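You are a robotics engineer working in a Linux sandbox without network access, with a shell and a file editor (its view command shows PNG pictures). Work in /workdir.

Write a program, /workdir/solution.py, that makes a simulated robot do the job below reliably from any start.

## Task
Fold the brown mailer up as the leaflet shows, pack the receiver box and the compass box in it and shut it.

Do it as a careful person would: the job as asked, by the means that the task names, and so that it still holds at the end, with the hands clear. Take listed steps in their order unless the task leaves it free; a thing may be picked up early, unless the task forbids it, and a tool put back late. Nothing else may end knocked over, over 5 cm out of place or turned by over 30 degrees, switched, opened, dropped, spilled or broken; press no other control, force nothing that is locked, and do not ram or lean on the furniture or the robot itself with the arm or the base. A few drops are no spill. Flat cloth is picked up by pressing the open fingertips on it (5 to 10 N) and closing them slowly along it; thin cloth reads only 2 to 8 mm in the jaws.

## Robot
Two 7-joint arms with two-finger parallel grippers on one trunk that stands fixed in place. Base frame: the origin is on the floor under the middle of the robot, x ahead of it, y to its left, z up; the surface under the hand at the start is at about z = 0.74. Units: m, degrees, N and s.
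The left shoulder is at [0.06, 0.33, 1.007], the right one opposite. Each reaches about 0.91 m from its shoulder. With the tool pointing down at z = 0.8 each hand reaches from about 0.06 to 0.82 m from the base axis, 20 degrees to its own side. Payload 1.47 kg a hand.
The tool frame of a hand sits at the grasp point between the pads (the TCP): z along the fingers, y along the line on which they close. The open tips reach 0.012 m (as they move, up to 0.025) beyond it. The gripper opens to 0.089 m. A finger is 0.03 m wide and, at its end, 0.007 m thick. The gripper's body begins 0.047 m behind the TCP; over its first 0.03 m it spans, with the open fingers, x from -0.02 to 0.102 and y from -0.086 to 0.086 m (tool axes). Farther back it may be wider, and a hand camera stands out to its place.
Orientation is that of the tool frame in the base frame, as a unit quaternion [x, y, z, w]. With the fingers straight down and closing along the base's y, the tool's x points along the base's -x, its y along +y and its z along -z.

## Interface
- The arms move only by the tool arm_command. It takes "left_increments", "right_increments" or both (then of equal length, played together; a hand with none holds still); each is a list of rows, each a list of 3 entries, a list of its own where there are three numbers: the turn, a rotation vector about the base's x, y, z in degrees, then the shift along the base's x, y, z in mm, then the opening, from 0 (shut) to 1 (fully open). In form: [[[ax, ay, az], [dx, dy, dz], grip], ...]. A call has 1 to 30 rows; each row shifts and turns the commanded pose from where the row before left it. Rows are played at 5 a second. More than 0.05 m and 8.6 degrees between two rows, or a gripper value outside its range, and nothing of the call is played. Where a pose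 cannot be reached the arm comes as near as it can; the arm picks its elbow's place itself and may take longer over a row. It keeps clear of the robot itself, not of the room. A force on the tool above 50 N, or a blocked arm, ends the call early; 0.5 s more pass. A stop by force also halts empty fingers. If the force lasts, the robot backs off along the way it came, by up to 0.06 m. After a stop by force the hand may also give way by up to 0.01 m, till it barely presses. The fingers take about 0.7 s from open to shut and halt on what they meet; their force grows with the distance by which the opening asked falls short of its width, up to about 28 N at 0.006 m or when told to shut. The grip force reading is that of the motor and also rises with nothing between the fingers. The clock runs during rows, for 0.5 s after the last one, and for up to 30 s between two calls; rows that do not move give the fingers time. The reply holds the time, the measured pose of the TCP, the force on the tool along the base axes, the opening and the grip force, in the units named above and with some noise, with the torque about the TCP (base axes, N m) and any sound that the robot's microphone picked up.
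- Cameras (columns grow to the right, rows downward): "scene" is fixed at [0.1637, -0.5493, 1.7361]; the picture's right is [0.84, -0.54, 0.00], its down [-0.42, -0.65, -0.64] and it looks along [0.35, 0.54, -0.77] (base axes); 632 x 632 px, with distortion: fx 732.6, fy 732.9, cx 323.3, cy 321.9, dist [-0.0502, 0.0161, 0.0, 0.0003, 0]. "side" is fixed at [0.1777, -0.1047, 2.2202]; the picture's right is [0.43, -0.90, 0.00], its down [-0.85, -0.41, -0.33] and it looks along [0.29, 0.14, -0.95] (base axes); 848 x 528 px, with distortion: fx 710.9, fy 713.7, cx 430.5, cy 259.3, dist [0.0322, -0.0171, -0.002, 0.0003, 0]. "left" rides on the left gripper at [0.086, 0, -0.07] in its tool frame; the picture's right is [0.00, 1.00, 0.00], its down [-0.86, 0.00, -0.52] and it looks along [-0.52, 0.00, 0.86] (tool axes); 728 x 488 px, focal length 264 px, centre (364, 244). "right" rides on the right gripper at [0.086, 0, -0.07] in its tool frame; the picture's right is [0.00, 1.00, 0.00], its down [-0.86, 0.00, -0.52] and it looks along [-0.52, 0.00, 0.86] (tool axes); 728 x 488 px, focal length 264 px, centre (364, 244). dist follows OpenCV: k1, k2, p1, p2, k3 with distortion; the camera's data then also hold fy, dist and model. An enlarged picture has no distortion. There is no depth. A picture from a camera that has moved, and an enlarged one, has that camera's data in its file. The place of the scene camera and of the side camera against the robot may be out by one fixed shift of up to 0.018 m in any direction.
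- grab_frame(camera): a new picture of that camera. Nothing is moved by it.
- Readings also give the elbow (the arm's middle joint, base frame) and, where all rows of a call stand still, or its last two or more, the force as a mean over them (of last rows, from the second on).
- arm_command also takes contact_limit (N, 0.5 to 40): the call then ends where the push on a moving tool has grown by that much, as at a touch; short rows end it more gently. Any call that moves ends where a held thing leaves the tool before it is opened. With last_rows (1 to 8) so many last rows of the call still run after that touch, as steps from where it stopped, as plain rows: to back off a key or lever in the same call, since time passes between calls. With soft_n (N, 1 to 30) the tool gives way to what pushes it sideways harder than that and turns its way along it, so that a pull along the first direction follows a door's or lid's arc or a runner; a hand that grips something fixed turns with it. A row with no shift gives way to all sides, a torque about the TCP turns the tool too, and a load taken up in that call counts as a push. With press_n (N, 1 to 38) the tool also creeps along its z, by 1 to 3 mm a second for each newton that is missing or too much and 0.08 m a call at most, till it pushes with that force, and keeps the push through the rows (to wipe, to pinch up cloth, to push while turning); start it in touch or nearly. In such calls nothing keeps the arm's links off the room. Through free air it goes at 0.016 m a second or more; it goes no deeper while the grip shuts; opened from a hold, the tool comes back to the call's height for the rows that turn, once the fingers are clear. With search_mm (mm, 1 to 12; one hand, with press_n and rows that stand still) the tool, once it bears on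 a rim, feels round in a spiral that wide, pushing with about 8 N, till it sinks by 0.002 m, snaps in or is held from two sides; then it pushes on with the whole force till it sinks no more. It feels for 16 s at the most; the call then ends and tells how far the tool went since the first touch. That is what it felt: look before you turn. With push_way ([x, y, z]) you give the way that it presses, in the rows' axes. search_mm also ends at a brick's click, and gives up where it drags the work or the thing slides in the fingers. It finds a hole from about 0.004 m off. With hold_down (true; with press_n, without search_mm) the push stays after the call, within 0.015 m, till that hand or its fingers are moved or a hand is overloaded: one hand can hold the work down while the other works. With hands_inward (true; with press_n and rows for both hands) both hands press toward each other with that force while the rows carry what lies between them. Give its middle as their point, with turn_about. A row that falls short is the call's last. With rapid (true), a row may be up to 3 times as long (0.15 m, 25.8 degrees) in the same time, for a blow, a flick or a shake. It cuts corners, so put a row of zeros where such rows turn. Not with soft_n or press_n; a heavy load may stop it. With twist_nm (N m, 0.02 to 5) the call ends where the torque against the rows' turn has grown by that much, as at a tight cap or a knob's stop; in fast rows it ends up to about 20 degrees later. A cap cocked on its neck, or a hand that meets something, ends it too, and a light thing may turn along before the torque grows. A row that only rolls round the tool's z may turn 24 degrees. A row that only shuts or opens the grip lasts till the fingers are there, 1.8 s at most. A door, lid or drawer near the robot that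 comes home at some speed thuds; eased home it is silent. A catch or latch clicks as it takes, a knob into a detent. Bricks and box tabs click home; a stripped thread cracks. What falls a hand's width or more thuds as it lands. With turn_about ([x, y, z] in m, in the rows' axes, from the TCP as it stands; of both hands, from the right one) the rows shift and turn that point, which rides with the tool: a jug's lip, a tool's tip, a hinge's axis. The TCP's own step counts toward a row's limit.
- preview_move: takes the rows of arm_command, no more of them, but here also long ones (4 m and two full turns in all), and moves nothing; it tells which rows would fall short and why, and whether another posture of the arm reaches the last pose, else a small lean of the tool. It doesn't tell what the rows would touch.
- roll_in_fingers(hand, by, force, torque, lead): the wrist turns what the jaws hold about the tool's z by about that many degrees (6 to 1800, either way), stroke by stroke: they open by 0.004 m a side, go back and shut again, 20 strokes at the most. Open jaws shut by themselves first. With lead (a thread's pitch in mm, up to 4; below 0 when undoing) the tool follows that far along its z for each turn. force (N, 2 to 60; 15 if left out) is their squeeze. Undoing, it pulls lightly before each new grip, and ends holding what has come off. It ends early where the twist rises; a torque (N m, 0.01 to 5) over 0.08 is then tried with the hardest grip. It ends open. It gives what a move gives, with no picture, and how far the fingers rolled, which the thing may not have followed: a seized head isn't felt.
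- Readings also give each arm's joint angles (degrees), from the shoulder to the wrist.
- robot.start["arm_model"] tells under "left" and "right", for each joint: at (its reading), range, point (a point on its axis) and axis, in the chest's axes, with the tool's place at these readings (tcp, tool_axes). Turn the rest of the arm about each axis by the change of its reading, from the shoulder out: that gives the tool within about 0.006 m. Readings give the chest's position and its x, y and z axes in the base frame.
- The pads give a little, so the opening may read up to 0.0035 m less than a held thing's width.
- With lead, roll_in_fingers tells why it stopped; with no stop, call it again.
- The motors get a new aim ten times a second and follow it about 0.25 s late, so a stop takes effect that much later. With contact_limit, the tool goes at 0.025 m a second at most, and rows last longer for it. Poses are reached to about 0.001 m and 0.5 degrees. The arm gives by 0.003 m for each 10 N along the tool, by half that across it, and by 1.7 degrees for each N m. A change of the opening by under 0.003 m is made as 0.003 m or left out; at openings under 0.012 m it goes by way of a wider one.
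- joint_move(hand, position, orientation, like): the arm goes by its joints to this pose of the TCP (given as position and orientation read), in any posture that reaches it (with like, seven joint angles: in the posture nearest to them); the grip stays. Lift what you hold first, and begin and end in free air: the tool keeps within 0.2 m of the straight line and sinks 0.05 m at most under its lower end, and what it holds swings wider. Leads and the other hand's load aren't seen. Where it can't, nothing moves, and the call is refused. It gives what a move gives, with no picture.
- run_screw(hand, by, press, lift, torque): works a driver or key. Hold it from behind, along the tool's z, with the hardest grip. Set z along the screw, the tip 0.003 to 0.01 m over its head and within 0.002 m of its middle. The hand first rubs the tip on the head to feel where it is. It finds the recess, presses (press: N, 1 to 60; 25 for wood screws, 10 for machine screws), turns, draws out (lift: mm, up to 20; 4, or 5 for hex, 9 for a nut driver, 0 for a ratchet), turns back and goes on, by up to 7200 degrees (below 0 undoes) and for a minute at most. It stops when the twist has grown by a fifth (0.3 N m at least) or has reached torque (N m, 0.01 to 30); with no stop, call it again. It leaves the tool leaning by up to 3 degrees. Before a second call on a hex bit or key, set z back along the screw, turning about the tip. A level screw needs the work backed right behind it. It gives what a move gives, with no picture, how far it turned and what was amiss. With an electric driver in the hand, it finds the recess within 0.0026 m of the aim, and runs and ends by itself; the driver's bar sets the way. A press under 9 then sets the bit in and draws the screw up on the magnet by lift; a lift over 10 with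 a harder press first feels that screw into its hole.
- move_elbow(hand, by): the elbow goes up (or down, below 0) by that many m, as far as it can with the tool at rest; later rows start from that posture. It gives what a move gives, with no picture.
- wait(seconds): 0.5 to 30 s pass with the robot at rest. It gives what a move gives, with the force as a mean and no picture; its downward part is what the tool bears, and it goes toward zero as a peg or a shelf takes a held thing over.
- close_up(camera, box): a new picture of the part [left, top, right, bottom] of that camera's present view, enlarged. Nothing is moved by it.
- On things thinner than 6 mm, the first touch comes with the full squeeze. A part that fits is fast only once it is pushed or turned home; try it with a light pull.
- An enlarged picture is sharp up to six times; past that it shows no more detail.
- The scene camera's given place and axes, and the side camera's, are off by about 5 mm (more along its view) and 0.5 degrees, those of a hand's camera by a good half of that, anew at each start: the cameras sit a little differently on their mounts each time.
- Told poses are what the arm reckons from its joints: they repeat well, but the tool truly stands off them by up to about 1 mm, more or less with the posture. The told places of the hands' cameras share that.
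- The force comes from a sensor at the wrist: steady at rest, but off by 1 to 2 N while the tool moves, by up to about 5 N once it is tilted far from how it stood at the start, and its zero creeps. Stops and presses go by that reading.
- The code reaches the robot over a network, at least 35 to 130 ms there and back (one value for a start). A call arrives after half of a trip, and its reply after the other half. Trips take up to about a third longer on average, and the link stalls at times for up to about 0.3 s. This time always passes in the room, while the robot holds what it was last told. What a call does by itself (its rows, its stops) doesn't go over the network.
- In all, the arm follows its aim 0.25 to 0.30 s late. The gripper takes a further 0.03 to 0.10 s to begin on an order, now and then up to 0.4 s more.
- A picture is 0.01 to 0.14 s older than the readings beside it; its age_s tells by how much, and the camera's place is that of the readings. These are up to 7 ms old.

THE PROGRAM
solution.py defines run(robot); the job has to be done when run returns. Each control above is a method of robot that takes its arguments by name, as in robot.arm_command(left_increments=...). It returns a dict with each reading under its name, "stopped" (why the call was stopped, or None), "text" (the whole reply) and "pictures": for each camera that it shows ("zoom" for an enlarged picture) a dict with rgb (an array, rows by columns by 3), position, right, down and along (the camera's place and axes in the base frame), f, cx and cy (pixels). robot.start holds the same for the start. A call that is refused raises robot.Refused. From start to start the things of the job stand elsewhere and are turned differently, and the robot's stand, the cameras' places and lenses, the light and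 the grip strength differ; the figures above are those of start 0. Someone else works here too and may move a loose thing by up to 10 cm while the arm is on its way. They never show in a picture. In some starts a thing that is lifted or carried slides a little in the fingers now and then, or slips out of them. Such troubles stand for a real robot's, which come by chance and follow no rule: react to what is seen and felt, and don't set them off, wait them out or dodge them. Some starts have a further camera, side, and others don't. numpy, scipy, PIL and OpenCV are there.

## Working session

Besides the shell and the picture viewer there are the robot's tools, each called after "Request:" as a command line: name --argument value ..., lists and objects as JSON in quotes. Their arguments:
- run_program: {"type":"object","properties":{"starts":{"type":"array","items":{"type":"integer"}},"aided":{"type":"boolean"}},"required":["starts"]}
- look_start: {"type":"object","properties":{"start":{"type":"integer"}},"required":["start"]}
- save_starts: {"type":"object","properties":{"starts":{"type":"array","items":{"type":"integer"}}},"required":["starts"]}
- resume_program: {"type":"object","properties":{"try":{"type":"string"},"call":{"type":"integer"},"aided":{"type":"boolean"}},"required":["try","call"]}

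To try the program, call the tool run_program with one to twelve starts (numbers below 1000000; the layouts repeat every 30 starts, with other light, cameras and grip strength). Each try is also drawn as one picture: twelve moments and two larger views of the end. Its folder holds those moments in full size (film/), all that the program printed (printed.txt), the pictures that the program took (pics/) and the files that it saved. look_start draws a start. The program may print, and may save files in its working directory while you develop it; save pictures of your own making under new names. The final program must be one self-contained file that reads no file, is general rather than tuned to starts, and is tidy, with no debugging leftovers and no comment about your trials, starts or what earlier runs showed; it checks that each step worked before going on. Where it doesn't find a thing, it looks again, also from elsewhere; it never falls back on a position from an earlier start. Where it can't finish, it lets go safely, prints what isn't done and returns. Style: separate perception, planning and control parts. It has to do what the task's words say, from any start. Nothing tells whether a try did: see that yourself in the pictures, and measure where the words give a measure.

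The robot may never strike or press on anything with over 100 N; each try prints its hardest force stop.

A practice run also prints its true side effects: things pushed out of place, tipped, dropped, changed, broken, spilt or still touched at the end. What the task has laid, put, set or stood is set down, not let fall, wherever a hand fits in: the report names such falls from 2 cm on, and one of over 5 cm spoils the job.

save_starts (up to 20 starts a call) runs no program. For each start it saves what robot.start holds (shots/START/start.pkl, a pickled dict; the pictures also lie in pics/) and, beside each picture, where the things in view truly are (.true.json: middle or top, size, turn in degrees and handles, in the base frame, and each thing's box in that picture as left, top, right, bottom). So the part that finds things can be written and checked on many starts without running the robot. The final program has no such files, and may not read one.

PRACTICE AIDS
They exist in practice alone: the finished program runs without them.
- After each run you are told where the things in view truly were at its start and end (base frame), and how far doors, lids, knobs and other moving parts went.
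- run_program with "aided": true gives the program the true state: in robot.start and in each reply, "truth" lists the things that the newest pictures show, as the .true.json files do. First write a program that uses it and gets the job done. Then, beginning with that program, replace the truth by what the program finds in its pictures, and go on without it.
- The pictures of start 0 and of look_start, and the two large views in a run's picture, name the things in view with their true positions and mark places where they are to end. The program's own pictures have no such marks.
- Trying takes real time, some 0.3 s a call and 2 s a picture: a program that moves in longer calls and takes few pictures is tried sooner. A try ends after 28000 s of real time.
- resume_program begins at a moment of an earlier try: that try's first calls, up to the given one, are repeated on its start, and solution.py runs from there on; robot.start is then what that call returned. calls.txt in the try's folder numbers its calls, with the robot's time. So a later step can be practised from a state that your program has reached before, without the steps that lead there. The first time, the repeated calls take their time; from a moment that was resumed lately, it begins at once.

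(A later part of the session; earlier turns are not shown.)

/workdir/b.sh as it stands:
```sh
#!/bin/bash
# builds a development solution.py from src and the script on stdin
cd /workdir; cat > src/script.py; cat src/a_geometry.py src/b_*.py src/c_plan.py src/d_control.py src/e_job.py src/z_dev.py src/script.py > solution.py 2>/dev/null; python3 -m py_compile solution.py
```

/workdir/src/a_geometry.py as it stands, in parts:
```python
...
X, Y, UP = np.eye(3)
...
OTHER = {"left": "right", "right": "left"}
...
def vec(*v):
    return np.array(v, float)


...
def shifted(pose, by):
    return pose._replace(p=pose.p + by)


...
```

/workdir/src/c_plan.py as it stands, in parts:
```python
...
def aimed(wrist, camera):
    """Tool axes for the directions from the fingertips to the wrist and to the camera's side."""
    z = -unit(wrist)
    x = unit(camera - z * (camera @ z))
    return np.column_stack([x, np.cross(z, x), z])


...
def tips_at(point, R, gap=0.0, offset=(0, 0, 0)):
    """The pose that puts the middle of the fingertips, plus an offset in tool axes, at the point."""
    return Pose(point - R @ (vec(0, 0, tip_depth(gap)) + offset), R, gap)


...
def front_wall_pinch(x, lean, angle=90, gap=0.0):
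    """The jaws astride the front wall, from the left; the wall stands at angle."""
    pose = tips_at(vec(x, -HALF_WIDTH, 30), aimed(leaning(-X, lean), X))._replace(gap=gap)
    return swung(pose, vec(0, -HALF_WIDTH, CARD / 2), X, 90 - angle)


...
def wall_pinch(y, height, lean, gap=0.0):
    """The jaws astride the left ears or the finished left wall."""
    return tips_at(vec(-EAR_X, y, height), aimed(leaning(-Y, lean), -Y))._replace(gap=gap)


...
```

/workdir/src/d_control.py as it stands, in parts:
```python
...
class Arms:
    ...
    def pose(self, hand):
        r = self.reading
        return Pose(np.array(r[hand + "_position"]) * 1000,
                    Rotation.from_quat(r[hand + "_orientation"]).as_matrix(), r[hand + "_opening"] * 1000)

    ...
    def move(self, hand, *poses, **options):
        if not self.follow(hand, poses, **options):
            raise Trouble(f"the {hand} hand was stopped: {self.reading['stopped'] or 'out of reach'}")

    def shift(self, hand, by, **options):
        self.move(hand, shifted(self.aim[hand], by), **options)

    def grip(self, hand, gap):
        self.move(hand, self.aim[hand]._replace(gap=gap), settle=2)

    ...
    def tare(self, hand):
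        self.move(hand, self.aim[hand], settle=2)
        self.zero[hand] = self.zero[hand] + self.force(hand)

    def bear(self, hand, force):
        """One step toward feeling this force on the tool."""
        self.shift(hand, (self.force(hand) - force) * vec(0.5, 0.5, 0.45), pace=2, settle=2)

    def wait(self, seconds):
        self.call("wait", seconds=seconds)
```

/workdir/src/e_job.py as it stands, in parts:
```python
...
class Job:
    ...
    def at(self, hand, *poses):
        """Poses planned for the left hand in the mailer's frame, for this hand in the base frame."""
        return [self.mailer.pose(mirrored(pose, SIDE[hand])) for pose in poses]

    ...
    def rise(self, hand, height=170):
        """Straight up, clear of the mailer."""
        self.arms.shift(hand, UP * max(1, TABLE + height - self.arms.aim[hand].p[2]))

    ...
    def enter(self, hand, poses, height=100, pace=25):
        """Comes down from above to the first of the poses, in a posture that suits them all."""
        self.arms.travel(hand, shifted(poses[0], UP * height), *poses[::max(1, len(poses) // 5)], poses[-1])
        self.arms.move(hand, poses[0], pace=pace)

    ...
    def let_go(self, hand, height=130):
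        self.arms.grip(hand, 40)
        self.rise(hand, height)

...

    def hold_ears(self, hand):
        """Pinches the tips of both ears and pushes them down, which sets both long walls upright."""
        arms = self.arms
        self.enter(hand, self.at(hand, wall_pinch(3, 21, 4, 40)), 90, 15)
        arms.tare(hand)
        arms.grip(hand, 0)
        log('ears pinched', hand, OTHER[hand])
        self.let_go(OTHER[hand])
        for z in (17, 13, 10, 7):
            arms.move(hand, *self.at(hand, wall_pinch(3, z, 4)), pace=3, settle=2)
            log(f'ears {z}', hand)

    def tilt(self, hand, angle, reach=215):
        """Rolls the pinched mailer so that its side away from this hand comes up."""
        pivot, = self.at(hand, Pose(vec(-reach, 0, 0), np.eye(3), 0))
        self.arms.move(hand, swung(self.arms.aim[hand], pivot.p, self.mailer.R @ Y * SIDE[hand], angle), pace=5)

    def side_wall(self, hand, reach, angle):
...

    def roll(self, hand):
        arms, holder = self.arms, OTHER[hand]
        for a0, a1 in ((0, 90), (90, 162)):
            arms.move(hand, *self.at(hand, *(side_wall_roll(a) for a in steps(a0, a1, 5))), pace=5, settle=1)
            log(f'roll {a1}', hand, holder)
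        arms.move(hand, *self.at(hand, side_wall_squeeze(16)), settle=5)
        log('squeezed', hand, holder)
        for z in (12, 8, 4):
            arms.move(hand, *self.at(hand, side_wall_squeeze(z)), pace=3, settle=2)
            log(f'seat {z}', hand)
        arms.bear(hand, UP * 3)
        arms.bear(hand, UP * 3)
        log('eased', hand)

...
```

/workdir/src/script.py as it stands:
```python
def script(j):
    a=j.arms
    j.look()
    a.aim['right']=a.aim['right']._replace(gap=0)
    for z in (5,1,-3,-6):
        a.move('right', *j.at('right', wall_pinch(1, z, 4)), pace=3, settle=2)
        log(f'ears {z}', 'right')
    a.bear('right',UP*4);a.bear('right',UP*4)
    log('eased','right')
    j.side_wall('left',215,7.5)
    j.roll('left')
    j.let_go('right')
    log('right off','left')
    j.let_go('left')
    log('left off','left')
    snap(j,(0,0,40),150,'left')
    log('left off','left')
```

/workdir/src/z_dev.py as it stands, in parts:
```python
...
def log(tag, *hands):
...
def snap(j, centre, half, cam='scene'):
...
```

Request:
resume_program --try "runs/039_start5" --call 149 --aided true

```text
start 5: the program ran to its end; ended at 489 s after 26 calls; force stops 0; side effects: none; picture: runs/040_start5/film.png
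truly, at the start (base frame, m): brown mailer middle [0.442, 0.07, 0.741], turned -89.0 degrees; receiver box middle [0.543, 0.367, 0.748], turned -84.0 degrees; brown mailer inside top [0.446, 0.07, 0.743], turned -89.0 degrees; compass box middle [0.54, -0.197, 0.748], turned -132.0 degrees; brown mailer right inner wall middle [0.444, -0.118, 0.741], turned to 0.0 degrees (shut 90.0, open 0.0); brown mailer right wall top middle [0.444, -0.086, 0.741], turned to 0.0 degrees (shut 90.0, open 0.0); brown mailer right outer wall middle [0.443, -0.053, 0.741], turned to -0.0 degrees (shut 90.0, open 0.0); brown mailer right front ear middle [0.359, -0.046, 0.741], turned to -0.0 degrees (shut 90.0, open 0.0); brown mailer right back ear middle [0.528, -0.044, 0.741], turned to 0.0 degrees (shut 90.0, open 0.0); brown mailer left inner wall middle [0.44, 0.258, 0.741], turned to 0.0 degrees (shut 90.0, open 0.0); brown mailer left wall top middle [0.44, 0.226, 0.741], turned to 0.0 degrees (shut 90.0, open 0.0); brown mailer left front ear middle [0.356, 0.184, 0.741], turned to -0.0 degrees (shut 90.0, open 0.0); brown mailer left outer wall middle [0.441, 0.193, 0.741], turned to -0.0 degrees (shut 90.0, open 0.0); brown mailer right lid wing middle [0.614, -0.032, 0.741], turned to 0.0 degrees (shut 90.0, open 0.0); brown mailer left back ear middle [0.525, 0.186, 0.741], turned to 0.0 degrees (shut 90.0, open 0.0); brown mailer front wall middle [0.356, 0.069, 0.741], turned to 0.0 degrees (shut 90.0, open 0.0)
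truly, at the end (base frame, m): brown mailer middle [0.501, 0.007, 0.741], turned -88.0 degrees; receiver box middle [0.533, 0.364, 0.748], turned -77.0 degrees; brown mailer inside top [0.505, 0.007, 0.743], turned -88.0 degrees; compass box middle [0.562, -0.24, 0.748], turned -165.0 degrees; brown mailer left inner wall middle [0.496, 0.13, 0.818], turned to 22.9 degrees (shut 90.0, open 0.0); brown mailer left wall top middle [0.496, 0.141, 0.788], turned to 43.9 degrees (shut 90.0, open 0.0); brown mailer right lid wing middle [0.599, -0.093, 0.85], turned to 0.2 degrees (shut 90.0, open 0.0); brown mailer right back ear middle [0.545, -0.082, 0.776], turned to 88.9 degrees (shut 90.0, open 0.0); brown mailer left lid wing middle [0.572, 0.093, 0.857], turned to 85.1 degrees (shut 90.0, open 0.0); brown mailer right front ear middle [0.47, -0.084, 0.772], turned to 90.1 degrees (shut 90.0, open 0.0); brown mailer left front ear middle [0.463, 0.096, 0.772], turned to 89.0 degrees (shut 90.0, open 0.0); brown mailer left outer wall middle [0.497, 0.121, 0.763], turned to 46.0 degrees (shut 90.0, open 0.0); brown mailer left back ear middle [0.539, 0.099, 0.776], turned to 89.1 degrees (shut 90.0, open 0.0); brown mailer lid middle [0.595, 0.01, 0.849], turned to -3.3 degrees (shut 90.0, open 0.0); brown mailer right outer wall middle [0.505, -0.116, 0.742], turned to 0.1 degrees (shut 90.0, open 0.0); brown mailer front wall middle [0.442, 0.005, 0.771], turned to 84.9 degrees (shut 90.0, open 0.0)
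truly, parts that move: brown mailer right inner wall turns from 90 (shut) to 0 (open) degrees: 0 at the start, 0 to 0.5 on the way, 0.5 at the end; brown mailer right wall top turns from 90 (shut) to 0 (open) degrees: 0 at the start, -0.1 to 0.7 on the way, 0.7 at the end; brown mailer right outer wall turns from 90 (shut) to 0 (open) degrees: -0 at the start, -0 to 2.1 on the way, 0.1 at the end; brown mailer right front ear turns from 90 (shut) to 0 (open) degrees: -0 at the start, -0.9 to 151.5 on the way, 90.1 at the end; brown mailer right back ear turns from 90 (shut) to 0 (open) degrees: 0 at the start, -0.8 to 149.5 on the way, 88.9 at the end; brown mailer left inner wall turns from 90 (shut) to 0 (open) degrees: 0 at the start, 0 to 43.7 on the way, 22.9 at the end; brown mailer left wall top turns from 90 (shut) to 0 (open) degrees: 0 at the start, 0 to 83.3 on the way, 43.9 at the end; brown mailer left front ear turns from 90 (shut) to 0 (open) degrees: -0 at the start, -0.9 to 151.5 on the way, 89 at the end
.2 5.6] g3.1/0 G25 | BW=92 FW=92 LBE=89? LFE=90? LIW=7 LLW=10? LOW=14 LWT=8 RBE=90 RFE=90 | off [ 2.9 -6.1  2. ] 0 tilt 1
   MOVED [13 arm_command] compass box [0.559, -0.227, 0.748] [0.561, -0.234, 0.748] -162.0 [482.6 153.1 861.5] [510.4 -78.2 768.9]
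[13 t457] lifted |l e[-9.1  1.9  2.8] F[-16.9  -1.9   4.5] g14.8/14 G0 |r e[ 7.8  1.7 -1.7] F[12.1  0.4  8.1] g3.9/0 G26 | BW=92 FW=92 LBE=89? LFE=90 LIW=10 LLW=16 LOW=62 LWT=10 RBE=93 RFE=94 ROW=2 | off [12.9 -3.2  5. ] 0 tilt 2
   MOVED [14 arm_command] compass box [0.561, -0.234, 0.748] [0.562, -0.24, 0.748] -165.0 [483.6 103.1 819.6] [509.5 -74.1 768.9]
[14 t462] roll 90 |l e[1.9 2.  5.8] F[-1.4 -0.2  7.4] g55.1/52 G2 |r e[ 3.7  0.9 -1.7] F[4.9 1.2 5.2] g5.2/0 G27 | BW=90 FW=92 LBE=89 LFE=90 LIW=14 LLW=155 LOW=85 LWT=28 RBE=103 RFE=103 | off [15.9 -4.3  1. ] 1 tilt 0
[15 t466] roll 162 |l e[1.9 1.4 6.3] F[-0.  -0.8 12.2] g33.3/28 G3 |r e[ 3.4  0.5 -1.5] F[ 4.9 -0.2  6.4] g5.2/0 G27 | BW=90 FW=92 LBE=89 LFE=90 LIW=30 LLW=112 LOW=81 LWT=83 RBE=102 RFE=102 | off [15.9 -4.3  1. ] 1 tilt 0
[16 t468] squeezed |l e[5.7 1.7 7.1] F[ 5.1  0.3 11.7] g34.3/6 G13 |r e[ 0.6 -0.7 -1.5] F[ 1.2 -0.3  6.6] g5.2/0 G27 | BW=90 FW=92 LBE=89 LFE=89 LIW=39 LLW=113 LOW=81 LWT=78 RBE=101 RFE=101 | off [11.9 -5.2  1. ] 0 tilt 0
[17 t470] seat 12 |l e[5.6 1.8 9.8] F[ 4.3 -2.1 18.5] g34.3/6 G13 | BW=89 FW=92 LBE=89 LFE=89 LIW=44 LLW=113 LOW=82 LWT=75 RBE=101 RFE=101 | off [11.9 -5.2  1. ] 0 tilt 0
[18 t471] seat 8 |l e[ 5.7  1.9 13.8] F[ 3.2 -6.  26.8] g34.3/6 G13 | BW=89 FW=91 LBE=89 LFE=89 LIW=43 LLW=112 LOW=82 LWT=76 RBE=101 RFE=101 | off [11.9 -5.2  1. ] 0 tilt 0
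[19 t473] seat 4 |l e[ 5.8  2.  17.6] F[  2.1 -10.2  35.9] g34.3/6 G13 | BW=89 FW=91 LBE=89 LFE=89 LIW=42 LLW=112 LOW=82 LWT=77 RBE=100 RFE=100 | off [11.9 -5.2  1. ] 0 tilt 0
[21 t477] eased |l e[0.  0.8 3. ] F[-1.5  0.1  5.6] g33.3/6 G13 | BW=89? FW=92 LBE=89 LFE=89 LIW=43 LLW=115 LOW=82 LWT=75 RBE=92 RFE=93 | off [ 6.9 -8.1  1. ] 2 tilt 0
[23 t481] right off |l e[0.4 0.8 3.1] F[-1.2  0.6  5.3] g32.8/6 G13 | BW=89 FW=85 LBE=89 LFE=89 LIW=43 LLW=113 LOW=82 LWT=75 lid=-3 RBE=89 RFE=90 | off [ 7.8 -9.1  1. ] 1 tilt 0
[25 t489] left off |l e[0.  0.1 0.9] F[-0.1 -0.2  0.4] g40.3/40 G0 | BW=87 FW=85 LBE=89 LFE=89 LIW=23 LLW=85 LOW=46 LWT=44 lid=-3 RBE=89 RFE=90 | off [ 14.8 -10.3   1. ] 1 tilt 0
[26 t489] left off |l e[0.  0.1 0.9] F[-0.1 -0.2  0.4] g40.3/40 G0 | BW=87? FW=85 LBE=89 LFE=89 LIW=23 LLW=85 LOW=46 LWT=44 lid=-3 RBE=89 RFE=90 | off [ 14.8 -10.3   1. ] 1 tilt 0
```

```bash
cd /workdir; head -9 runs/040_start5/printed.txt | cut -c1-230
```

```text
[1 t429] ears 5 |r e[-0.3  1.6  5.2] F[ 2.5 -3.5 17.5] g3.1/0 G25 | BW=86 FW=92 LBE=89 LFE=90 LLW=10 RBE=91 RFE=91 | off [0. 0. 1.] 0 tilt 0
[2 t431] ears 1 |r e[-0.3  1.6  5.4] F[ 2.8 -3.6 18. ] g3.1/0 G25 | BW=91 FW=92 LBE=89 LFE=90 LLW=10 RBE=91 RFE=91 | off [0. 0. 1.] 0 tilt 0
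[3 t432] ears -3 |r e[-0.5  1.3  7.7] F[ 4.  -5.6 23.4] g3.1/0 G25 | BW=92 FW=92 LBE=89 LFE=90 LLW=10 RBE=91 RFE=91 | off [0. 0. 1.] 0 tilt 0
[4 t434] ears -6 |r e[-0.5  1.4 10.5] F[ 5.6 -7.9 28.5] g3.1/0 G26 | BW=92 FW=92 LBE=89? LFE=90 LLW=10 RBE=91 RFE=91 | off [0. 0. 1.] 0 tilt 0
[6 t437] eased |r e[-0.3  0.6 -2. ] F[0.2 0.8 5.2] g3.1/0 G25 | BW=92 FW=92 LBE=89? LFE=90 LLW=10 RBE=90 RFE=90 | off [ 1.9 -4.   1. ] 0 tilt 0
[11 t449] under |l e[ 0.3 -0.1  0. ] F[-1.2 -0.1 -0.1] g14.0/14 G0 |r e[ 1.8 -2.  -6.4] F[ 0.5 -0.1  0. ] g3.1/0 G25 | BW=92 FW=92 LBE=89? LFE=90? LLW=10? RBE=90 RFE=90 ROW=2 | off [ 6.9 -7.1 24. ] 0 tilt 7
[12 t451] down |l e[-0.2  0.1  0. ] F[-1.7 -0.1 -0.8] g13.5/14 G0 |r e[ 0.9 -0.4 -1.9] F[1.8 0.2 5.6] g3.1/0 G25 | BW=92 FW=92 LBE=89? LFE=90? LIW=7 LLW=10? LOW=14 LWT=8 RBE=90 RFE=90 | off [ 2.9 -6.1  2. ] 0 tilt 1
   MOVED [13 arm_command] compass box [0.559, -0.227, 0.748] [0.561, -0.234, 0.748] -162.0 [482.6 153.1 861.5] [510.4 -78.2 768.9]
[13 t457] lifted |l e[-9.1  1.9  2.8] F[-16.9  -1.9   4.5] g14.8/14 G0 |r e[ 7.8  1.7 -1.7] F[12.1  0.4  8.1] g3.9/0 G26 | BW=92 FW=92 LBE=89? LFE=90 LIW=10 LLW=16 LOW=62 LWT=10 RBE=93 RFE=94 ROW=2 | off [12.9 -3.2  5. ] 0 tilt 2
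```

```bash
cd /workdir; python3 - <<'EOF'
s=open('src/e_job.py').read()
a=s.index("    def hold_ears"); b=s.index("    def tilt")
s=s[:a]+'''    def hold_ears(self, hand):
        self.enter(hand, self.at(hand, wall_pinch(3, 21, 4, 40)), 90, 15)
        self.arms.tare(hand)
        self.arms.grip(hand, 0)
        log('ears pinched', hand, OTHER[hand])

    def square_walls(self, hand):
        """Pushes the pinched tips of both ears down, which sets both long walls upright."""
        self.arms.move(hand, *self.at(hand, wall_pinch(2, -3, 4)), pace=2, settle=3)
        log('squared', hand, OTHER[hand])
        self.arms.relax(hand)
        log('relaxed', hand)

'''+s[b:]
s=s.replace('''    def roll(self, hand):
        arms, holder = self.arms, OTHER[hand]
        for a0, a1 in ((0, 90), (90, 162)):
''','''    def roll(self, hand, first):
        arms, holder = self.arms, OTHER[hand]
        for a0, a1 in ((0, 115), (115, 160)):
            if a0 and first:
                self.square_walls(holder)
''')
s=s.replace('''        arms.bear(hand, UP * 3)
        arms.bear(hand, UP * 3)
''','''        arms.relax(hand)
''')
open('src/e_job.py','w').write(s)
s=open('src/d_control.py').read()
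s=s.replace('''    def wait(self''','''    def relax(self, hand):
        """Takes the load off the arm where it stands."""
        self.move(hand, shifted(self.pose(hand), -UP)._replace(gap=self.aim[hand].gap), pace=4, settle=1)

    def wait(self''')
open('src/d_control.py','w').write(s)
EOF
./b.sh <<'EOF'
def script(j):
    a=j.arms
    j.look()
    a.aim['right']=a.aim['right']._replace(gap=0)
    j.side_wall('left',215,7.5)
    j.roll('left',True)
    j.let_go('right')
    log('right off','left')
    j.let_go('left')
    log('left off','left')
    snap(j,(0,0,40),150,'left')
    log('left off','left')
EOF
```

```text
(no output)
```

Request:
resume_program --try "runs/039_start5" --call 145 --aided true

```text
start 5: the program ran to its end; ended at 470 s after 21 calls; force stops 0; side effects: dx mailer left side is still touched; dx mailer left inner is still touched; dx mailer front is still touched; picture: runs/041_start5/film.png
truly, at the start (base frame, m): brown mailer middle [0.442, 0.07, 0.741], turned -89.0 degrees; receiver box middle [0.543, 0.367, 0.748], turned -84.0 degrees; brown mailer inside top [0.446, 0.07, 0.743], turned -89.0 degrees; compass box middle [0.54, -0.197, 0.748], turned -132.0 degrees; brown mailer right inner wall middle [0.444, -0.118, 0.741], turned to 0.0 degrees (shut 90.0, open 0.0); brown mailer right wall top middle [0.444, -0.086, 0.741], turned to 0.0 degrees (shut 90.0, open 0.0); brown mailer right outer wall middle [0.443, -0.053, 0.741], turned to -0.0 degrees (shut 90.0, open 0.0); brown mailer right front ear middle [0.359, -0.046, 0.741], turned to -0.0 degrees (shut 90.0, open 0.0); brown mailer right back ear middle [0.528, -0.044, 0.741], turned to 0.0 degrees (shut 90.0, open 0.0); brown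 mailer left inner wall middle [0.44, 0.258, 0.741], turned to 0.0 degrees (shut 90.0, open 0.0); brown mailer left wall top middle [0.44, 0.226, 0.741], turned to 0.0 degrees (shut 90.0, open 0.0); brown mailer left front ear middle [0.356, 0.184, 0.741], turned to -0.0 degrees (shut 90.0, open 0.0); brown mailer left outer wall middle [0.441, 0.193, 0.741], turned to -0.0 degrees (shut 90.0, open 0.0); brown mailer right lid wing middle [0.614, -0.032, 0.741], turned to 0.0 degrees (shut 90.0, open 0.0); brown mailer left back ear middle [0.525, 0.186, 0.741], turned to 0.0 degrees (shut 90.0, open 0.0); brown mailer front wall middle [0.356, 0.069, 0.741], turned to 0.0 degrees (shut 90.0, open 0.0)
truly, at the end (base frame, m): brown mailer middle [0.499, 0.039, 0.81], turned -90.0 degrees; receiver box middle [0.533, 0.364, 0.748], turned -77.0 degrees; brown mailer inside top [0.503, 0.039, 0.81], turned -90.0 degrees; compass box middle [0.559, -0.226, 0.748], turned -159.0 degrees; brown mailer left front ear middle [0.48, 0.122, 0.866], turned to 89.1 degrees (shut 90.0, open 0.0); brown mailer left inner wall middle [0.515, 0.108, 0.858], turned to 104.7 degrees (shut 90.0, open 0.0); brown mailer left outer wall middle [0.511, 0.128, 0.853], turned to 87.5 degrees (shut 90.0, open 0.0); brown mailer left wall top middle [0.524, 0.122, 0.881], turned to 45.2 degrees (shut 90.0, open 0.0); brown mailer right front ear middle [0.479, -0.056, 0.837], turned to 90.0 degrees (shut 90.0, open 0.0); brown mailer right back ear middle [0.542, -0.053, 0.81], turned to 88.7 degrees (shut 90.0, open 0.0); brown mailer left back ear middle [0.542, 0.126, 0.839], turned to 89.1 degrees (shut 90.0, open 0.0); brown mailer front wall middle [0.456, 0.031, 0.86], turned to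 84.6 degrees (shut 90.0, open 0.0); brown mailer right outer wall middle [0.498, -0.082, 0.791], turned to 0.7 degrees (shut 90.0, open 0.0); brown mailer right lid wing middle [0.605, -0.076, 0.871], turned to 1.0 degrees (shut 90.0, open 0.0); brown mailer right wall top middle [0.498, -0.115, 0.786], turned to 0.7 degrees (shut 90.0, open 0.0); brown mailer right inner wall middle [0.498, -0.147, 0.782], turned to 0.5 degrees (shut 90.0, open 0.0)
truly, parts that move: brown mailer right inner wall turns from 90 (shut) to 0 (open) degrees: 0 at the start, 0 to 0.5 on the way, 0.5 at the end; brown mailer right wall top turns from 90 (shut) to 0 (open) degrees: 0 at the start, -0.1 to 0.7 on the way, 0.7 at the end; brown mailer right outer wall turns from 90 (shut) to 0 (open) degrees: -0 at the start, -0 to 0.9 on the way, 0.7 at the end; brown mailer right front ear turns from 90 (shut) to 0 (open) degrees: -0 at the start, -0.9 to 151.5 on the way, 90 at the end; brown mailer right back ear turns from 90 (shut) to 0 (open) degrees: 0 at the start, -0.8 to 149.5 on the way, 88.7 at the end; brown mailer left inner wall turns from 90 (shut) to 0 (open) degrees: 0 at the start, 0 to 115.9 on the way, 104.7 at the end; brown mailer left wall top turns from 90 (shut) to 0 (open) degrees: 0 at the start, 0 to 64.4 on the way, 45.2 at the end; brown mailer left front ear turns from 90 (shut) to 0 (open) degrees: -0 at the start, -0.9 to 151.5 on the way, 89.1 at the end
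0? LOW=14 LWT=8 RBE=90 RFE=91 | off [0. 0. 3.] 0 tilt 1
[7 t441] lifted |l e[ 0.6  0.  -0.4] F[-1.1 -0.6  0.1] g13.5/14 G0 |r e[ 0.2 -0.1  0.3] F[ 0.6 -0.2 -0.5] g3.1/0 G25 | BW=75 FW=82 LBE=89? LFE=90 LIW=6 LLW=10? LOW=83 LWT=7 RBE=91 RFE=91 | off [ 1. -0.  2.] 0 tilt 0
[8 t447] roll 115 |l e[ 1.4 -0.4  0.3] F[ 0.1 -0.7  3. ] g42.9/43 G1 |r e[-0.  -0.1  0.2] F[ 0.5 -0.1 -0.9] g3.1/0 G25 | BW=75 FW=82 LBE=100 LFE=104 LIW=62 LLW=10? LOW=92 LWT=55 RBE=91 RFE=91 | off [ 1. -0.  2.] 1 tilt 0
[9 t450] squared |r e[-1.5  2.  12.1] F[ 4.5 -5.9 20.1] g3.1/0 G25 |l e[ 0.8 -0.3  0.4] F[0.2 0.1 2.1] g42.9/43 G1 | BW=75? FW=92 LBE=90 LFE=91 LIW=60 LLW=10 LOW=90 LWT=57 RBE=92 RFE=92 | off [0. 0. 1.] 1 tilt 0
[10 t452] relaxed |r e[0.9 0.2 0.6] F[ 1.8 -0.8  2.3] g3.1/0 G26 | BW=75? FW=92 LBE=90 LFE=91 LIW=60 LLW=10 LOW=90 LWT=57 RBE=91 RFE=91 | off [0. 0. 2.] 1 tilt 0
[11 t455] roll 160 |l e[ 0.6 -0.3  0.7] F[-0.4 -0.6  2.4] g29.1/29 G2 |r e[0.5 0.1 0.7] F[ 1.4 -0.1  3.4] g3.1/0 G25 | BW=75? FW=91 LBE=90 LFE=91 LIW=94 LLW=10 LOW=90 LWT=64 RBE=91 RFE=91 | off [-1.  0.  1.] 1 tilt 0
[12 t457] squeezed |l e[0.4 0.7 1.3] F[-1.7 -0.3  3.2] g11.7/6 G15 |r e[0.6 0.1 0.7] F[ 1.4 -0.1  2.9] g3.1/0 G24 | BW=75? FW=92 LBE=90 LFE=90 LIW=116 LLW=10? LOW=90 LWT=64 RBE=90 RFE=91 | off [-1.  1.  2.] 0 tilt 0
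[13 t458] seat 12 |l e[0.1 0.7 4.4] F[-2.5 -1.3  8.2] g11.7/6 G16 | BW=75? FW=92 LBE=90 LFE=90 LIW=116 LLW=10? LOW=90 LWT=64 RBE=90 RFE=91 | off [-1.  1.  1.] 0 tilt 0
[14 t460] seat 8 |l e[0.2 1.  7.5] F[-3.4 -4.8 16.5] g11.7/6 G16 | BW=75? FW=92 LBE=90 LFE=90 LIW=116 LLW=10? LOW=90 LWT=64 RBE=90 RFE=90 | off [-1.  1.  1.] 0 tilt 0
[15 t461] seat 4 |l e[0.2 1.8 8. ] F[-4.3 -2.9 17.4] g11.7/6 G16 | BW=75? FW=92 LBE=90 LFE=90 LIW=115 LLW=10? LOW=90 LWT=64 RBE=90 RFE=90 | off [-1.  1.  1.] 0 tilt 0
[16 t462] eased |l e[-0.  -0.5  0.9] F[-3.  -0.2  3.2] g11.7/6 G15 | BW=75? FW=92 LBE=90 LFE=90 LIW=116 LLW=10? LOW=90 LWT=64 RBE=90 RFE=91 | off [-1.  0.  1.] 0 tilt 0
[18 t466] right off |l e[ 1.3 -0.6  0.9] F[-1.2 -0.2  3.2] g11.2/6 G14 | BW=88 FW=91 LBE=90 LFE=90 LIW=116 LLW=10 LOW=90 LWT=64 RBE=89 RFE=90 | off [ 1. -0.  2.] 0 tilt 0
[20 t470] left off |l e[ 1.3 -0.8  0. ] F[ 0.1 -0.3 -0.1] g37.7/40 G2 | BW=86 FW=85 LBE=89 LFE=89 LIW=105 LLW=10 LOW=88 LWT=45 RBE=89 RFE=90 | off [-18.2  -9.7  71. ] -1 tilt 25
[21 t470] left off |l e[ 1.3 -0.8  0. ] F[ 0.1 -0.3 -0.1] g37.7/40 G2 | BW=86? FW=85 LBE=89 LFE=89 LIW=105 LLW=10? LOW=88 LWT=45 RBE=89 RFE=90 | off [-18.2  -9.7  71. ] -1 tilt 25
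```

```bash
cd /workdir; python3 - <<'EOF'
s=open('src/e_job.py').read()
a=s.index("    def hold_ears"); b=s.index("    def tilt")
s=s[:a]+'''    def hold_ears(self, hand):
        self.arms.move(OTHER[hand], *self.at(OTHER[hand], front_wall_pinch(-45, 25, 77)), pace=3)
        self.enter(hand, self.at(hand, wall_pinch(1.5, 21, 4, 40)), 90, 15)
        self.arms.tare(hand)
        self.arms.grip(hand, 0)
        log('ears pinched', hand, OTHER[hand])
        self.let_go(OTHER[hand])

    def square_walls(self, hand, travel):
        """Pushes the pinched tips of both ears down, which sets both long walls upright."""
        arms = self.arms
        goal = arms.pose(hand).p[2] - travel
        for _ in range(5):
            left = arms.pose(hand).p[2] - goal
            if left < 0.5:
                break
            arms.shift(hand, -UP * left, pace=2, settle=2)
            log(f'square {left:.1f}', hand)
        arms.relax(hand)
        log('relaxed', hand)

'''+s[b:]
s=s.replace("self.square_walls(holder)","self.square_walls(holder, 12)")
open('src/e_job.py','w').write(s)
EOF
./b.sh <<'EOF'
def script(j):
    a=j.arms
    j.look()
    a.aim['left']=a.aim['left']._replace(gap=0)
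    j.hold_ears('right')
    j.side_wall('left',215,7.5)
    j.roll('left',True)
    j.let_go('right')
    log('right off','left')
    a.grip('left',40)
    log('left off','left')
    snap(j,(0,0,40),150,'left')
    j.rise('left')
    log('left off','left')
EOF
```

```text
(no output)
```

Request:
resume_program --try "runs/039_start5" --call 138 --aided true

```text
start 5: the program ran to its end; ended at 471 s after 30 calls; force stops 0; side effects: dx mailer is still touched; dx mailer left side is still touched; dx mailer left inner is still touched; picture: runs/042_start5/film.png
truly, at the start (base frame, m): brown mailer middle [0.442, 0.07, 0.741], turned -89.0 degrees; receiver box middle [0.543, 0.367, 0.748], turned -84.0 degrees; brown mailer inside top [0.446, 0.07, 0.743], turned -89.0 degrees; compass box middle [0.54, -0.197, 0.748], turned -132.0 degrees; brown mailer right inner wall middle [0.444, -0.118, 0.741], turned to 0.0 degrees (shut 90.0, open 0.0); brown mailer right wall top middle [0.444, -0.086, 0.741], turned to 0.0 degrees (shut 90.0, open 0.0); brown mailer right outer wall middle [0.443, -0.053, 0.741], turned to -0.0 degrees (shut 90.0, open 0.0); brown mailer right front ear middle [0.359, -0.046, 0.741], turned to -0.0 degrees (shut 90.0, open 0.0); brown mailer right back ear middle [0.528, -0.044, 0.741], turned to 0.0 degrees (shut 90.0, open 0.0); brown mailer left inner wall middle [0.44, 0.258, 0.741], turned to 0.0 degrees (shut 90.0, open 0.0); brown mailer left wall top middle [0.44, 0.226, 0.741], turned to 0.0 degrees (shut 90.0, open 0.0); brown mailer left front ear middle [0.356, 0.184, 0.741], turned to -0.0 degrees (shut 90.0, open 0.0); brown mailer left outer wall middle [0.441, 0.193, 0.741],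 turned to -0.0 degrees (shut 90.0, open 0.0); brown mailer right lid wing middle [0.614, -0.032, 0.741], turned to 0.0 degrees (shut 90.0, open 0.0); brown mailer left back ear middle [0.525, 0.186, 0.741], turned to 0.0 degrees (shut 90.0, open 0.0); brown mailer front wall middle [0.356, 0.069, 0.741], turned to 0.0 degrees (shut 90.0, open 0.0)
truly, at the end (base frame, m): brown mailer middle [0.509, 0.04, 0.859], turned -89.0 degrees; receiver box middle [0.533, 0.364, 0.748], turned -77.0 degrees; brown mailer inside top [0.513, 0.04, 0.86], turned -89.0 degrees; compass box middle [0.559, -0.226, 0.748], turned -159.0 degrees; brown mailer left front ear middle [0.475, 0.122, 0.907], turned to 89.1 degrees (shut 90.0, open 0.0); brown mailer left inner wall middle [0.51, 0.105, 0.913], turned to 101.4 degrees (shut 90.0, open 0.0); brown mailer left outer wall middle [0.509, 0.127, 0.907], turned to 86.8 degrees (shut 90.0, open 0.0); brown mailer right front ear middle [0.479, -0.055, 0.871], turned to 88.9 degrees (shut 90.0, open 0.0); brown mailer right back ear middle [0.545, -0.053, 0.869], turned to 88.8 degrees (shut 90.0, open 0.0); brown mailer right outer wall middle [0.511, -0.08, 0.835], turned to 0.3 degrees (shut 90.0, open 0.0); brown mailer left wall top middle [0.51, 0.12, 0.938], turned to 44.8 degrees (shut 90.0, open 0.0); brown mailer right wall top middle [0.512, -0.113, 0.828], turned to 0.6 degrees (shut 90.0, open 0.0); brown mailer left back ear middle [0.542, 0.124, 0.904], turned to 89.1 degrees (shut 90.0, open 0.0); brown mailer front wall middle [0.452, 0.033, 0.89], turned to 86.5 degrees (shut 90.0, open 0.0); brown mailer right inner wall middle [0.512, -0.144, 0.823], turned to 0.4 degrees (shut 90.0, open 0.0); brown mailer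 right lid wing middle [0.579, -0.082, 0.948], turned to 1.0 degrees (shut 90.0, open 0.0)
truly, parts that move: brown mailer right inner wall turns from 90 (shut) to 0 (open) degrees: 0 at the start, 0 to 0.4 on the way, 0.4 at the end; brown mailer right wall top turns from 90 (shut) to 0 (open) degrees: 0 at the start, -0.1 to 0.6 on the way, 0.6 at the end; brown mailer right outer wall turns from 90 (shut) to 0 (open) degrees: -0 at the start, -0 to 1 on the way, 0.3 at the end; brown mailer right front ear turns from 90 (shut) to 0 (open) degrees: -0 at the start, -0.9 to 151.5 on the way, 88.9 at the end; brown mailer right back ear turns from 90 (shut) to 0 (open) degrees: 0 at the start, -0.8 to 149.5 on the way, 88.8 at the end; brown mailer left inner wall turns from 90 (shut) to 0 (open) degrees: 0 at the start, 0 to 116.7 on the way, 101.4 at the end; brown mailer left wall top turns from 90 (shut) to 0 (open) degrees: 0 at the start, 0 to 64.6 on the way, 44.8 at the end; brown mailer left front ear turns from 90 (shut) to 0 (open) degrees: -0 at the start, -0.9 to 151.5 on the way, 89.1 at the end
.5  0. ] g13.5/14 G0 |r e[ 0.1  0.4 -0.1] F[ 0.7 -0.3 -0.2] g3.1/0 G25 | BW=76 FW=77 LBE=89? LFE=90 LIW=6 LLW=10? LOW=84 LWT=7 RBE=91 RFE=91 | off [1. 1. 2.] 0 tilt 0
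[16 t448] roll 115 |l e[ 1.9 -0.8  2.6] F[-0.3 -0.5  4.3] g43.9/43 G1 |r e[ 0.4  0.4 -0.2] F[ 1.4 -0.3  0.2] g3.1/0 G25 | BW=76 FW=77 LBE=105 LFE=107 LIW=59 LLW=10? LOW=94 LWT=53 RBE=91 RFE=91 | off [1. 1. 1.] 0 tilt 0
[17 t450] square 12.0 |r e[-1.   1.4  6.9] F[ 2.5 -2.4 10.6] g3.6/0 G25 | BW=80 FW=82 LBE=95 LFE=96 LIW=57 LLW=10? LOW=91 LWT=58 RBE=93 RFE=93 | off [1. 1. 1.] 0 tilt 0
[18 t452] square 7.1 |r e[-0.4  2.1  5.5] F[ 2.8 -1.4  9.3] g3.1/0 G25 | BW=80 FW=92 LBE=90 LFE=91 LIW=57 LLW=10 LOW=90 LWT=58 RBE=92 RFE=92 | off [1. 1. 1.] 0 tilt 0
[19 t454] relaxed |r e[0.  0.3 1.1] F[ 1.9 -1.3  3.4] g3.1/0 G25 | BW=80? FW=92 LBE=90 LFE=91 LIW=57 LLW=10 LOW=90 LWT=59 RBE=91 RFE=91 | off [1. 1. 1.] 0 tilt 0
[20 t456] roll 160 |l e[ 0.6 -1.3  0.9] F[-0.4 -1.   1.5] g28.1/29 G2 |r e[-0.3  0.5  1.1] F[ 1.1 -0.5  3.9] g3.1/0 G25 | BW=80? FW=91 LBE=90 LFE=91 LIW=95 LLW=10 LOW=90 LWT=65 RBE=91 RFE=91 | off [0. 1. 1.] 0 tilt 0
[21 t458] squeezed |l e[ 0.6 -0.5  2.4] F[-0.8 -0.2  3.2] g11.2/6 G16 |r e[-0.2  0.5  1.1] F[ 1.4 -0.6  3.8] g3.1/0 G24 | BW=80? FW=92 LBE=90 LFE=90 LIW=116 LLW=10? LOW=90 LWT=64 RBE=91 RFE=91 | off [0. 2. 2.] 0 tilt 0
[22 t460] seat 12 |l e[0.9 0.  5.4] F[-2.5 -3.5 11. ] g11.7/6 G15 | BW=80? FW=92 LBE=90 LFE=90 LIW=115 LLW=10? LOW=90 LWT=64 RBE=91 RFE=91 | off [0. 2. 1.] 0 tilt 0
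[23 t461] seat 8 |l e[0.7 0.5 8.5] F[-2.3 -4.3 17. ] g11.7/6 G16 | BW=80? FW=92 LBE=90 LFE=90 LIW=115 LLW=10? LOW=90 LWT=64 RBE=90 RFE=90 | off [0. 2. 1.] 0 tilt 0
[24 t463] seat 4 |l e[0.7 1.4 9.2] F[-2.9 -3.3 17.4] g11.7/6 G16 | BW=80? FW=92 LBE=90 LFE=90 LIW=115 LLW=10? LOW=90 LWT=65 RBE=90 RFE=90 | off [0. 2. 1.] 0 tilt 0
[25 t464] eased |l e[ 0.3 -0.8  1.7] F[-1.3  0.7  2.3] g10.9/6 G14 | BW=80? FW=92 LBE=90 LFE=90 LIW=116 LLW=10? LOW=90 LWT=63 RBE=91 RFE=91 | off [0. 2. 2.] 0 tilt 0
[27 t468] right off |l e[ 0.9 -0.6  1.5] F[0.1 0.4 2.6] g10.9/6 G14 | BW=89 FW=91 LBE=90 LFE=90 LIW=117 LLW=10 LOW=90 LWT=63 RBE=89 RFE=90 | off [1. 2. 2.] 0 tilt 0
[28 t469] left off |l e[ 1.1 -0.6  0.6] F[ 0.2 -0.4  0.4] g40.3/40 G0 | BW=86 FW=89 LBE=89 LFE=89 LIW=101 LLW=10 LOW=88 LWT=52 RBE=89 RFE=90 | off [-10.    1.2   1. ] -1 tilt 0
[30 t471] left off |l e[ 0.9 -1.4  0.3] F[-0.2 -0.3  0.2] g41.1/40 G2 | BW=86? FW=86 LBE=89 LFE=89 LIW=101 LLW=10? LOW=87 LWT=45 RBE=89 RFE=89 | off [-19.    0.3 119. ] 0 tilt 12
```

```bash
cd /workdir; python3 - <<'EOF'
s=open('src/e_job.py').read()
s=s.replace("wall_pinch(1.5, 21, 4, 40)","wall_pinch(1.5, 18, 4, 40)").replace("front_wall_pinch(-45, 25, 77)","front_wall_pinch(-45, 25, 76)")
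s=s.replace("for _ in range(5):\n            left","for step in (8, *[2.5] * 7):\n            left").replace("-UP * left, pace=2","-UP * min(step, left), pace=2")
s=s.replace("self.square_walls(holder, 12)","self.square_walls(holder, 10)")
open('src/e_job.py','w').write(s)
EOF
./b.sh <<'EOF'
def script(j):
    a=j.arms
    j.look()
    a.aim['left']=a.aim['left']._replace(gap=0)
    j.hold_ears('right')
    j.side_wall('left',215,7.5)
    j.roll('left',True)
    j.let_go('right')
    log('right off','left')
    a.grip('left',40)
    log('left off','left')
    snap(j,(0,0,40),150,'left')
    j.rise('left')
    log('left off','left')
EOF
```

```text
(no output)
```

Request:
resume_program --try "runs/039_start5" --call 138 --aided true

```text
start 5: the program ran to its end; ended at 474 s after 32 calls; force stops 0; side effects: none; picture: runs/043_start5/film.png
truly, at the start (base frame, m): brown mailer middle [0.442, 0.07, 0.741], turned -89.0 degrees; receiver box middle [0.543, 0.367, 0.748], turned -84.0 degrees; brown mailer inside top [0.446, 0.07, 0.743], turned -89.0 degrees; compass box middle [0.54, -0.197, 0.748], turned -132.0 degrees; brown mailer right inner wall middle [0.444, -0.118, 0.741], turned to 0.0 degrees (shut 90.0, open 0.0); brown mailer right wall top middle [0.444, -0.086, 0.741], turned to 0.0 degrees (shut 90.0, open 0.0); brown mailer right outer wall middle [0.443, -0.053, 0.741], turned to -0.0 degrees (shut 90.0, open 0.0); brown mailer right front ear middle [0.359, -0.046, 0.741], turned to -0.0 degrees (shut 90.0, open 0.0); brown mailer right back ear middle [0.528, -0.044, 0.741], turned to 0.0 degrees (shut 90.0, open 0.0); brown mailer left inner wall middle [0.44, 0.258, 0.741], turned to 0.0 degrees (shut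 90.0, open 0.0); brown mailer left wall top middle [0.44, 0.226, 0.741], turned to 0.0 degrees (shut 90.0, open 0.0); brown mailer left front ear middle [0.356, 0.184, 0.741], turned to -0.0 degrees (shut 90.0, open 0.0); brown mailer left outer wall middle [0.441, 0.193, 0.741], turned to -0.0 degrees (shut 90.0, open 0.0); brown mailer right lid wing middle [0.614, -0.032, 0.741], turned to 0.0 degrees (shut 90.0, open 0.0); brown mailer left back ear middle [0.525, 0.186, 0.741], turned to 0.0 degrees (shut 90.0, open 0.0); brown mailer front wall middle [0.356, 0.069, 0.741], turned to 0.0 degrees (shut 90.0, open 0.0)
truly, at the end (base frame, m): brown mailer middle [0.509, 0.02, 0.741], turned -88.0 degrees; receiver box middle [0.533, 0.364, 0.748], turned -77.0 degrees; brown mailer inside top [0.513, 0.02, 0.743], turned -88.0 degrees; compass box middle [0.559, -0.226, 0.748], turned -159.0 degrees; brown mailer right lid wing middle [0.576, -0.081, 0.856], turned to 1.0 degrees (shut 90.0, open 0.0); brown mailer left lid wing middle [0.567, 0.125, 0.856], turned to 9.6 degrees (shut 90.0, open 0.0); brown mailer right back ear middle [0.545, -0.069, 0.771], turned to 89.0 degrees (shut 90.0, open 0.0); brown mailer right front ear middle [0.478, -0.07, 0.771], turned to 90.3 degrees (shut 90.0, open 0.0); brown mailer lid middle [0.573, 0.022, 0.855], turned to 0.6 degrees (shut 90.0, open 0.0); brown mailer left wall top middle [0.506, 0.11, 0.802], turned to 72.9 degrees (shut 90.0, open 0.0); brown mailer tuck flap middle [0.578, 0.022, 0.936], turned to -0.0 degrees (shut 90.0, open 0.0); brown mailer right outer wall middle [0.512, -0.103, 0.742], turned to 0.5 degrees (shut 90.0, open 0.0); brown mailer left inner wall middle [0.506, 0.107, 0.773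], turned to 106.1 degrees (shut 90.0, open 0.0); brown mailer left front ear middle [0.473, 0.109, 0.771], turned to 89.5 degrees (shut 90.0, open 0.0); brown mailer left outer wall middle [0.506, 0.114, 0.771], turned to 89.8 degrees (shut 90.0, open 0.0); brown mailer right wall top middle [0.513, -0.135, 0.742], turned to -0.1 degrees (shut 90.0, open 0.0)
truly, parts that move: brown mailer right inner wall turns from 90 (shut) to 0 (open) degrees: 0 at the start, 0 to 0.1 on the way, 0.1 at the end; brown mailer right wall top turns from 90 (shut) to 0 (open) degrees: 0 at the start, -0.1 to 0 on the way, -0.1 at the end; brown mailer right outer wall turns from 90 (shut) to 0 (open) degrees: -0 at the start, -0 to 0.8 on the way, 0.5 at the end; brown mailer right front ear turns from 90 (shut) to 0 (open) degrees: -0 at the start, -0 to 92.6 on the way, 90.3 at the end; brown mailer right back ear turns from 90 (shut) to 0 (open) degrees: 0 at the start, 0 to 92.2 on the way, 89 at the end; brown mailer left inner wall turns from 90 (shut) to 0 (open) degrees: 0 at the start, 0 to 110.2 on the way, 106.1 at the end; brown mailer left wall top turns from 90 (shut) to 0 (open) degrees: 0 at the start, 0 to 86.2 on the way, 72.9 at the end; brown mailer left front ear turns from 90 (shut) to 0 (open) degrees: -0 at the start, -0 to 102.1 on the way, 89.5 at the end
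=93 LWT=54 RBE=91 RFE=91 | off [ 1. -1.  2.] 1 tilt 0
[17 t451] square 10.0 |r e[-1.3  0.9  6.2] F[ 1.1 -3.6  9.9] g3.1/0 G25 | BW=77 FW=78 LBE=99 LFE=99 LIW=62 LLW=10? LOW=92 LWT=55 RBE=92 RFE=93 | off [ 1. -1.  1.] 1 tilt 0
[18 t453] square 8.2 |r e[-1.1  1.2  6.3] F[ 1.2 -2.2  9.4] g3.1/0 G25 | BW=79 FW=80 LBE=95 LFE=96 LIW=61 LLW=10? LOW=91 LWT=56 RBE=92 RFE=92 | off [ 1. -1.  1.] 1 tilt 0
[19 t454] square 5.8 |r e[-0.9  1.8  6.4] F[ 1.  -1.5  8.3] g3.1/0 G25 | BW=82 FW=83 LBE=92 LFE=92 LIW=61 LLW=10? LOW=91 LWT=56 RBE=92 RFE=92 | off [ 1. -1.  1.] 1 tilt 0
[20 t456] square 3.4 |r e[-0.9  1.9  5.5] F[ 1.4 -0.9  7.5] g3.1/0 G25 | BW=82 FW=87 LBE=90 LFE=91 LIW=61 LLW=10 LOW=90 LWT=56 RBE=92 RFE=92 | off [ 1. -1.  1.] 1 tilt 0
[21 t457] relaxed |r e[0.4 0.1 0.8] F[ 1.1 -0.5  1.8] g3.1/0 G26 | BW=82? FW=87 LBE=90 LFE=91 LIW=61 LLW=10 LOW=90 LWT=56 RBE=91 RFE=92 | off [ 1. -1.  1.] 1 tilt 0
[22 t460] roll 160 |l e[ 0.7 -0.5  1.4] F[-0.2 -0.2  2.3] g27.6/29 G2 |r e[0.4 0.1 0.8] F[ 1.3 -0.6  3.1] g3.1/0 G25 | BW=86 FW=87 LBE=90 LFE=91 LIW=74 LLW=10 LOW=90 LWT=86 RBE=91 RFE=91 | off [0. 0. 1.] 1 tilt 0
[23 t462] squeezed |l e[1.3 0.5 4.2] F[-0.8 -0.8  7.1] g11.7/6 G17 |r e[ 0.5 -0.1  0.7] F[1.1 0.4 1.4] g3.1/0 G25 | BW=86 FW=87 LBE=90 LFE=90 LIW=110 LLW=10? LOW=90 LWT=70 RBE=91 RFE=91 | off [0. 0. 1.] 0 tilt 0
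[24 t463] seat 12 |l e[1.3 0.6 8.1] F[-1.8 -5.2 16.7] g11.7/6 G16 | BW=86 FW=87 LBE=90 LFE=90 LIW=110 LLW=10? LOW=90 LWT=70 RBE=91 RFE=91 | off [0. 0. 1.] 0 tilt 0
[25 t465] seat 8 |l e[1.1 1.  8.9] F[-2.9 -4.9 17.3] g11.7/6 G16 | BW=86 FW=87 LBE=90 LFE=90 LIW=108 LLW=10? LOW=90 LWT=72 RBE=91 RFE=91 | off [0. 0. 1.] 0 tilt 0
[26 t466] seat 4 |l e[1.  2.  9.2] F[-3.  -2.4 18. ] g11.7/6 G16 | BW=86 FW=87 LBE=90 LFE=90 LIW=107 LLW=10? LOW=90 LWT=73 RBE=91 RFE=91 | off [0. 0. 1.] 0 tilt 0
[27 t468] eased |l e[ 0.5 -0.7  1.2] F[-1.4 -0.3  2.8] g10.9/6 G15 | BW=86 FW=87 LBE=90 LFE=90 LIW=107 LLW=10? LOW=90 LWT=73 RBE=91 RFE=91 | off [ 1. -0.  2.] 1 tilt 0
[29 t471] right off |l e[ 0.7 -0.5  1.1] F[-0.2  0.2  2.6] g10.9/6 G14 | BW=86 FW=87 LBE=90 LFE=90 LIW=107 LLW=10 LOW=90 LWT=73 RBE=89 RFE=90 | off [ 1. -0.  2.] 1 tilt 0
[30 t472] left off |l e[ 0.9 -0.5  0.2] F[ 0.2 -0.3  0.3] g40.0/40 G0 | BW=86 FW=87 LBE=90 LFE=90 LIW=106 LLW=10 LOW=90 LWT=73 RBE=89 RFE=90 | off [ 1. -0.  1.] 1 tilt 0
[32 t474] left off |l e[ 1.  -0.6  0.9] F[-0.1  0.   0.3] g40.0/40 G0 | BW=86? FW=87? LBE=90? LFE=90 LIW=106 LLW=10 LOW=90 LWT=73 RBE=89 RFE=90 | off [ 1. -0.  1.] 1 tilt 0
```

```bash
cd /workdir; ./b.sh <<'EOF'
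def script(j):
    a=j.arms
    j.look()
    a.aim['right']=a.aim['right']._replace(gap=0)
    h='left'
    a.move(h,*j.at(h,wall_pinch(-28,19,0,6)),settle=5)
    log('squeezed',h)
    for z in (15,11,7,4):
        a.move(h,*j.at(h,wall_pinch(-28,z,0,6)),pace=3,settle=2)
        log(f'seat {z}',h)
    a.relax(h)
    a.grip(h,30)
    log('open',h)
    j.rise(h,100)
    a.grip(h,0)
    R=aimed(UP,-Y)
    for z in (66,62,59,56,53):
        a.move(h,*j.at(h,tips_at(vec(-88,-15,z),R,0)),pace=5,settle=3)
        log(f'press z {z}',h)
    a.shift('right',-UP*7,pace=2,settle=2); log('sq','right',h)
    a.shift('right',-UP*2,pace=2,settle=2); log('sq','right',h)
    a.shift('right',-UP*2,pace=2,settle=2); log('sq','right',h)
    a.relax('right')
    j.let_go('right'); log('right off',h)
    j.rise(h); a.wait(10)
    log('left off',h)
    snap(j,(0,0,40),150,'left')
EOF
```

```text
(no output)
```

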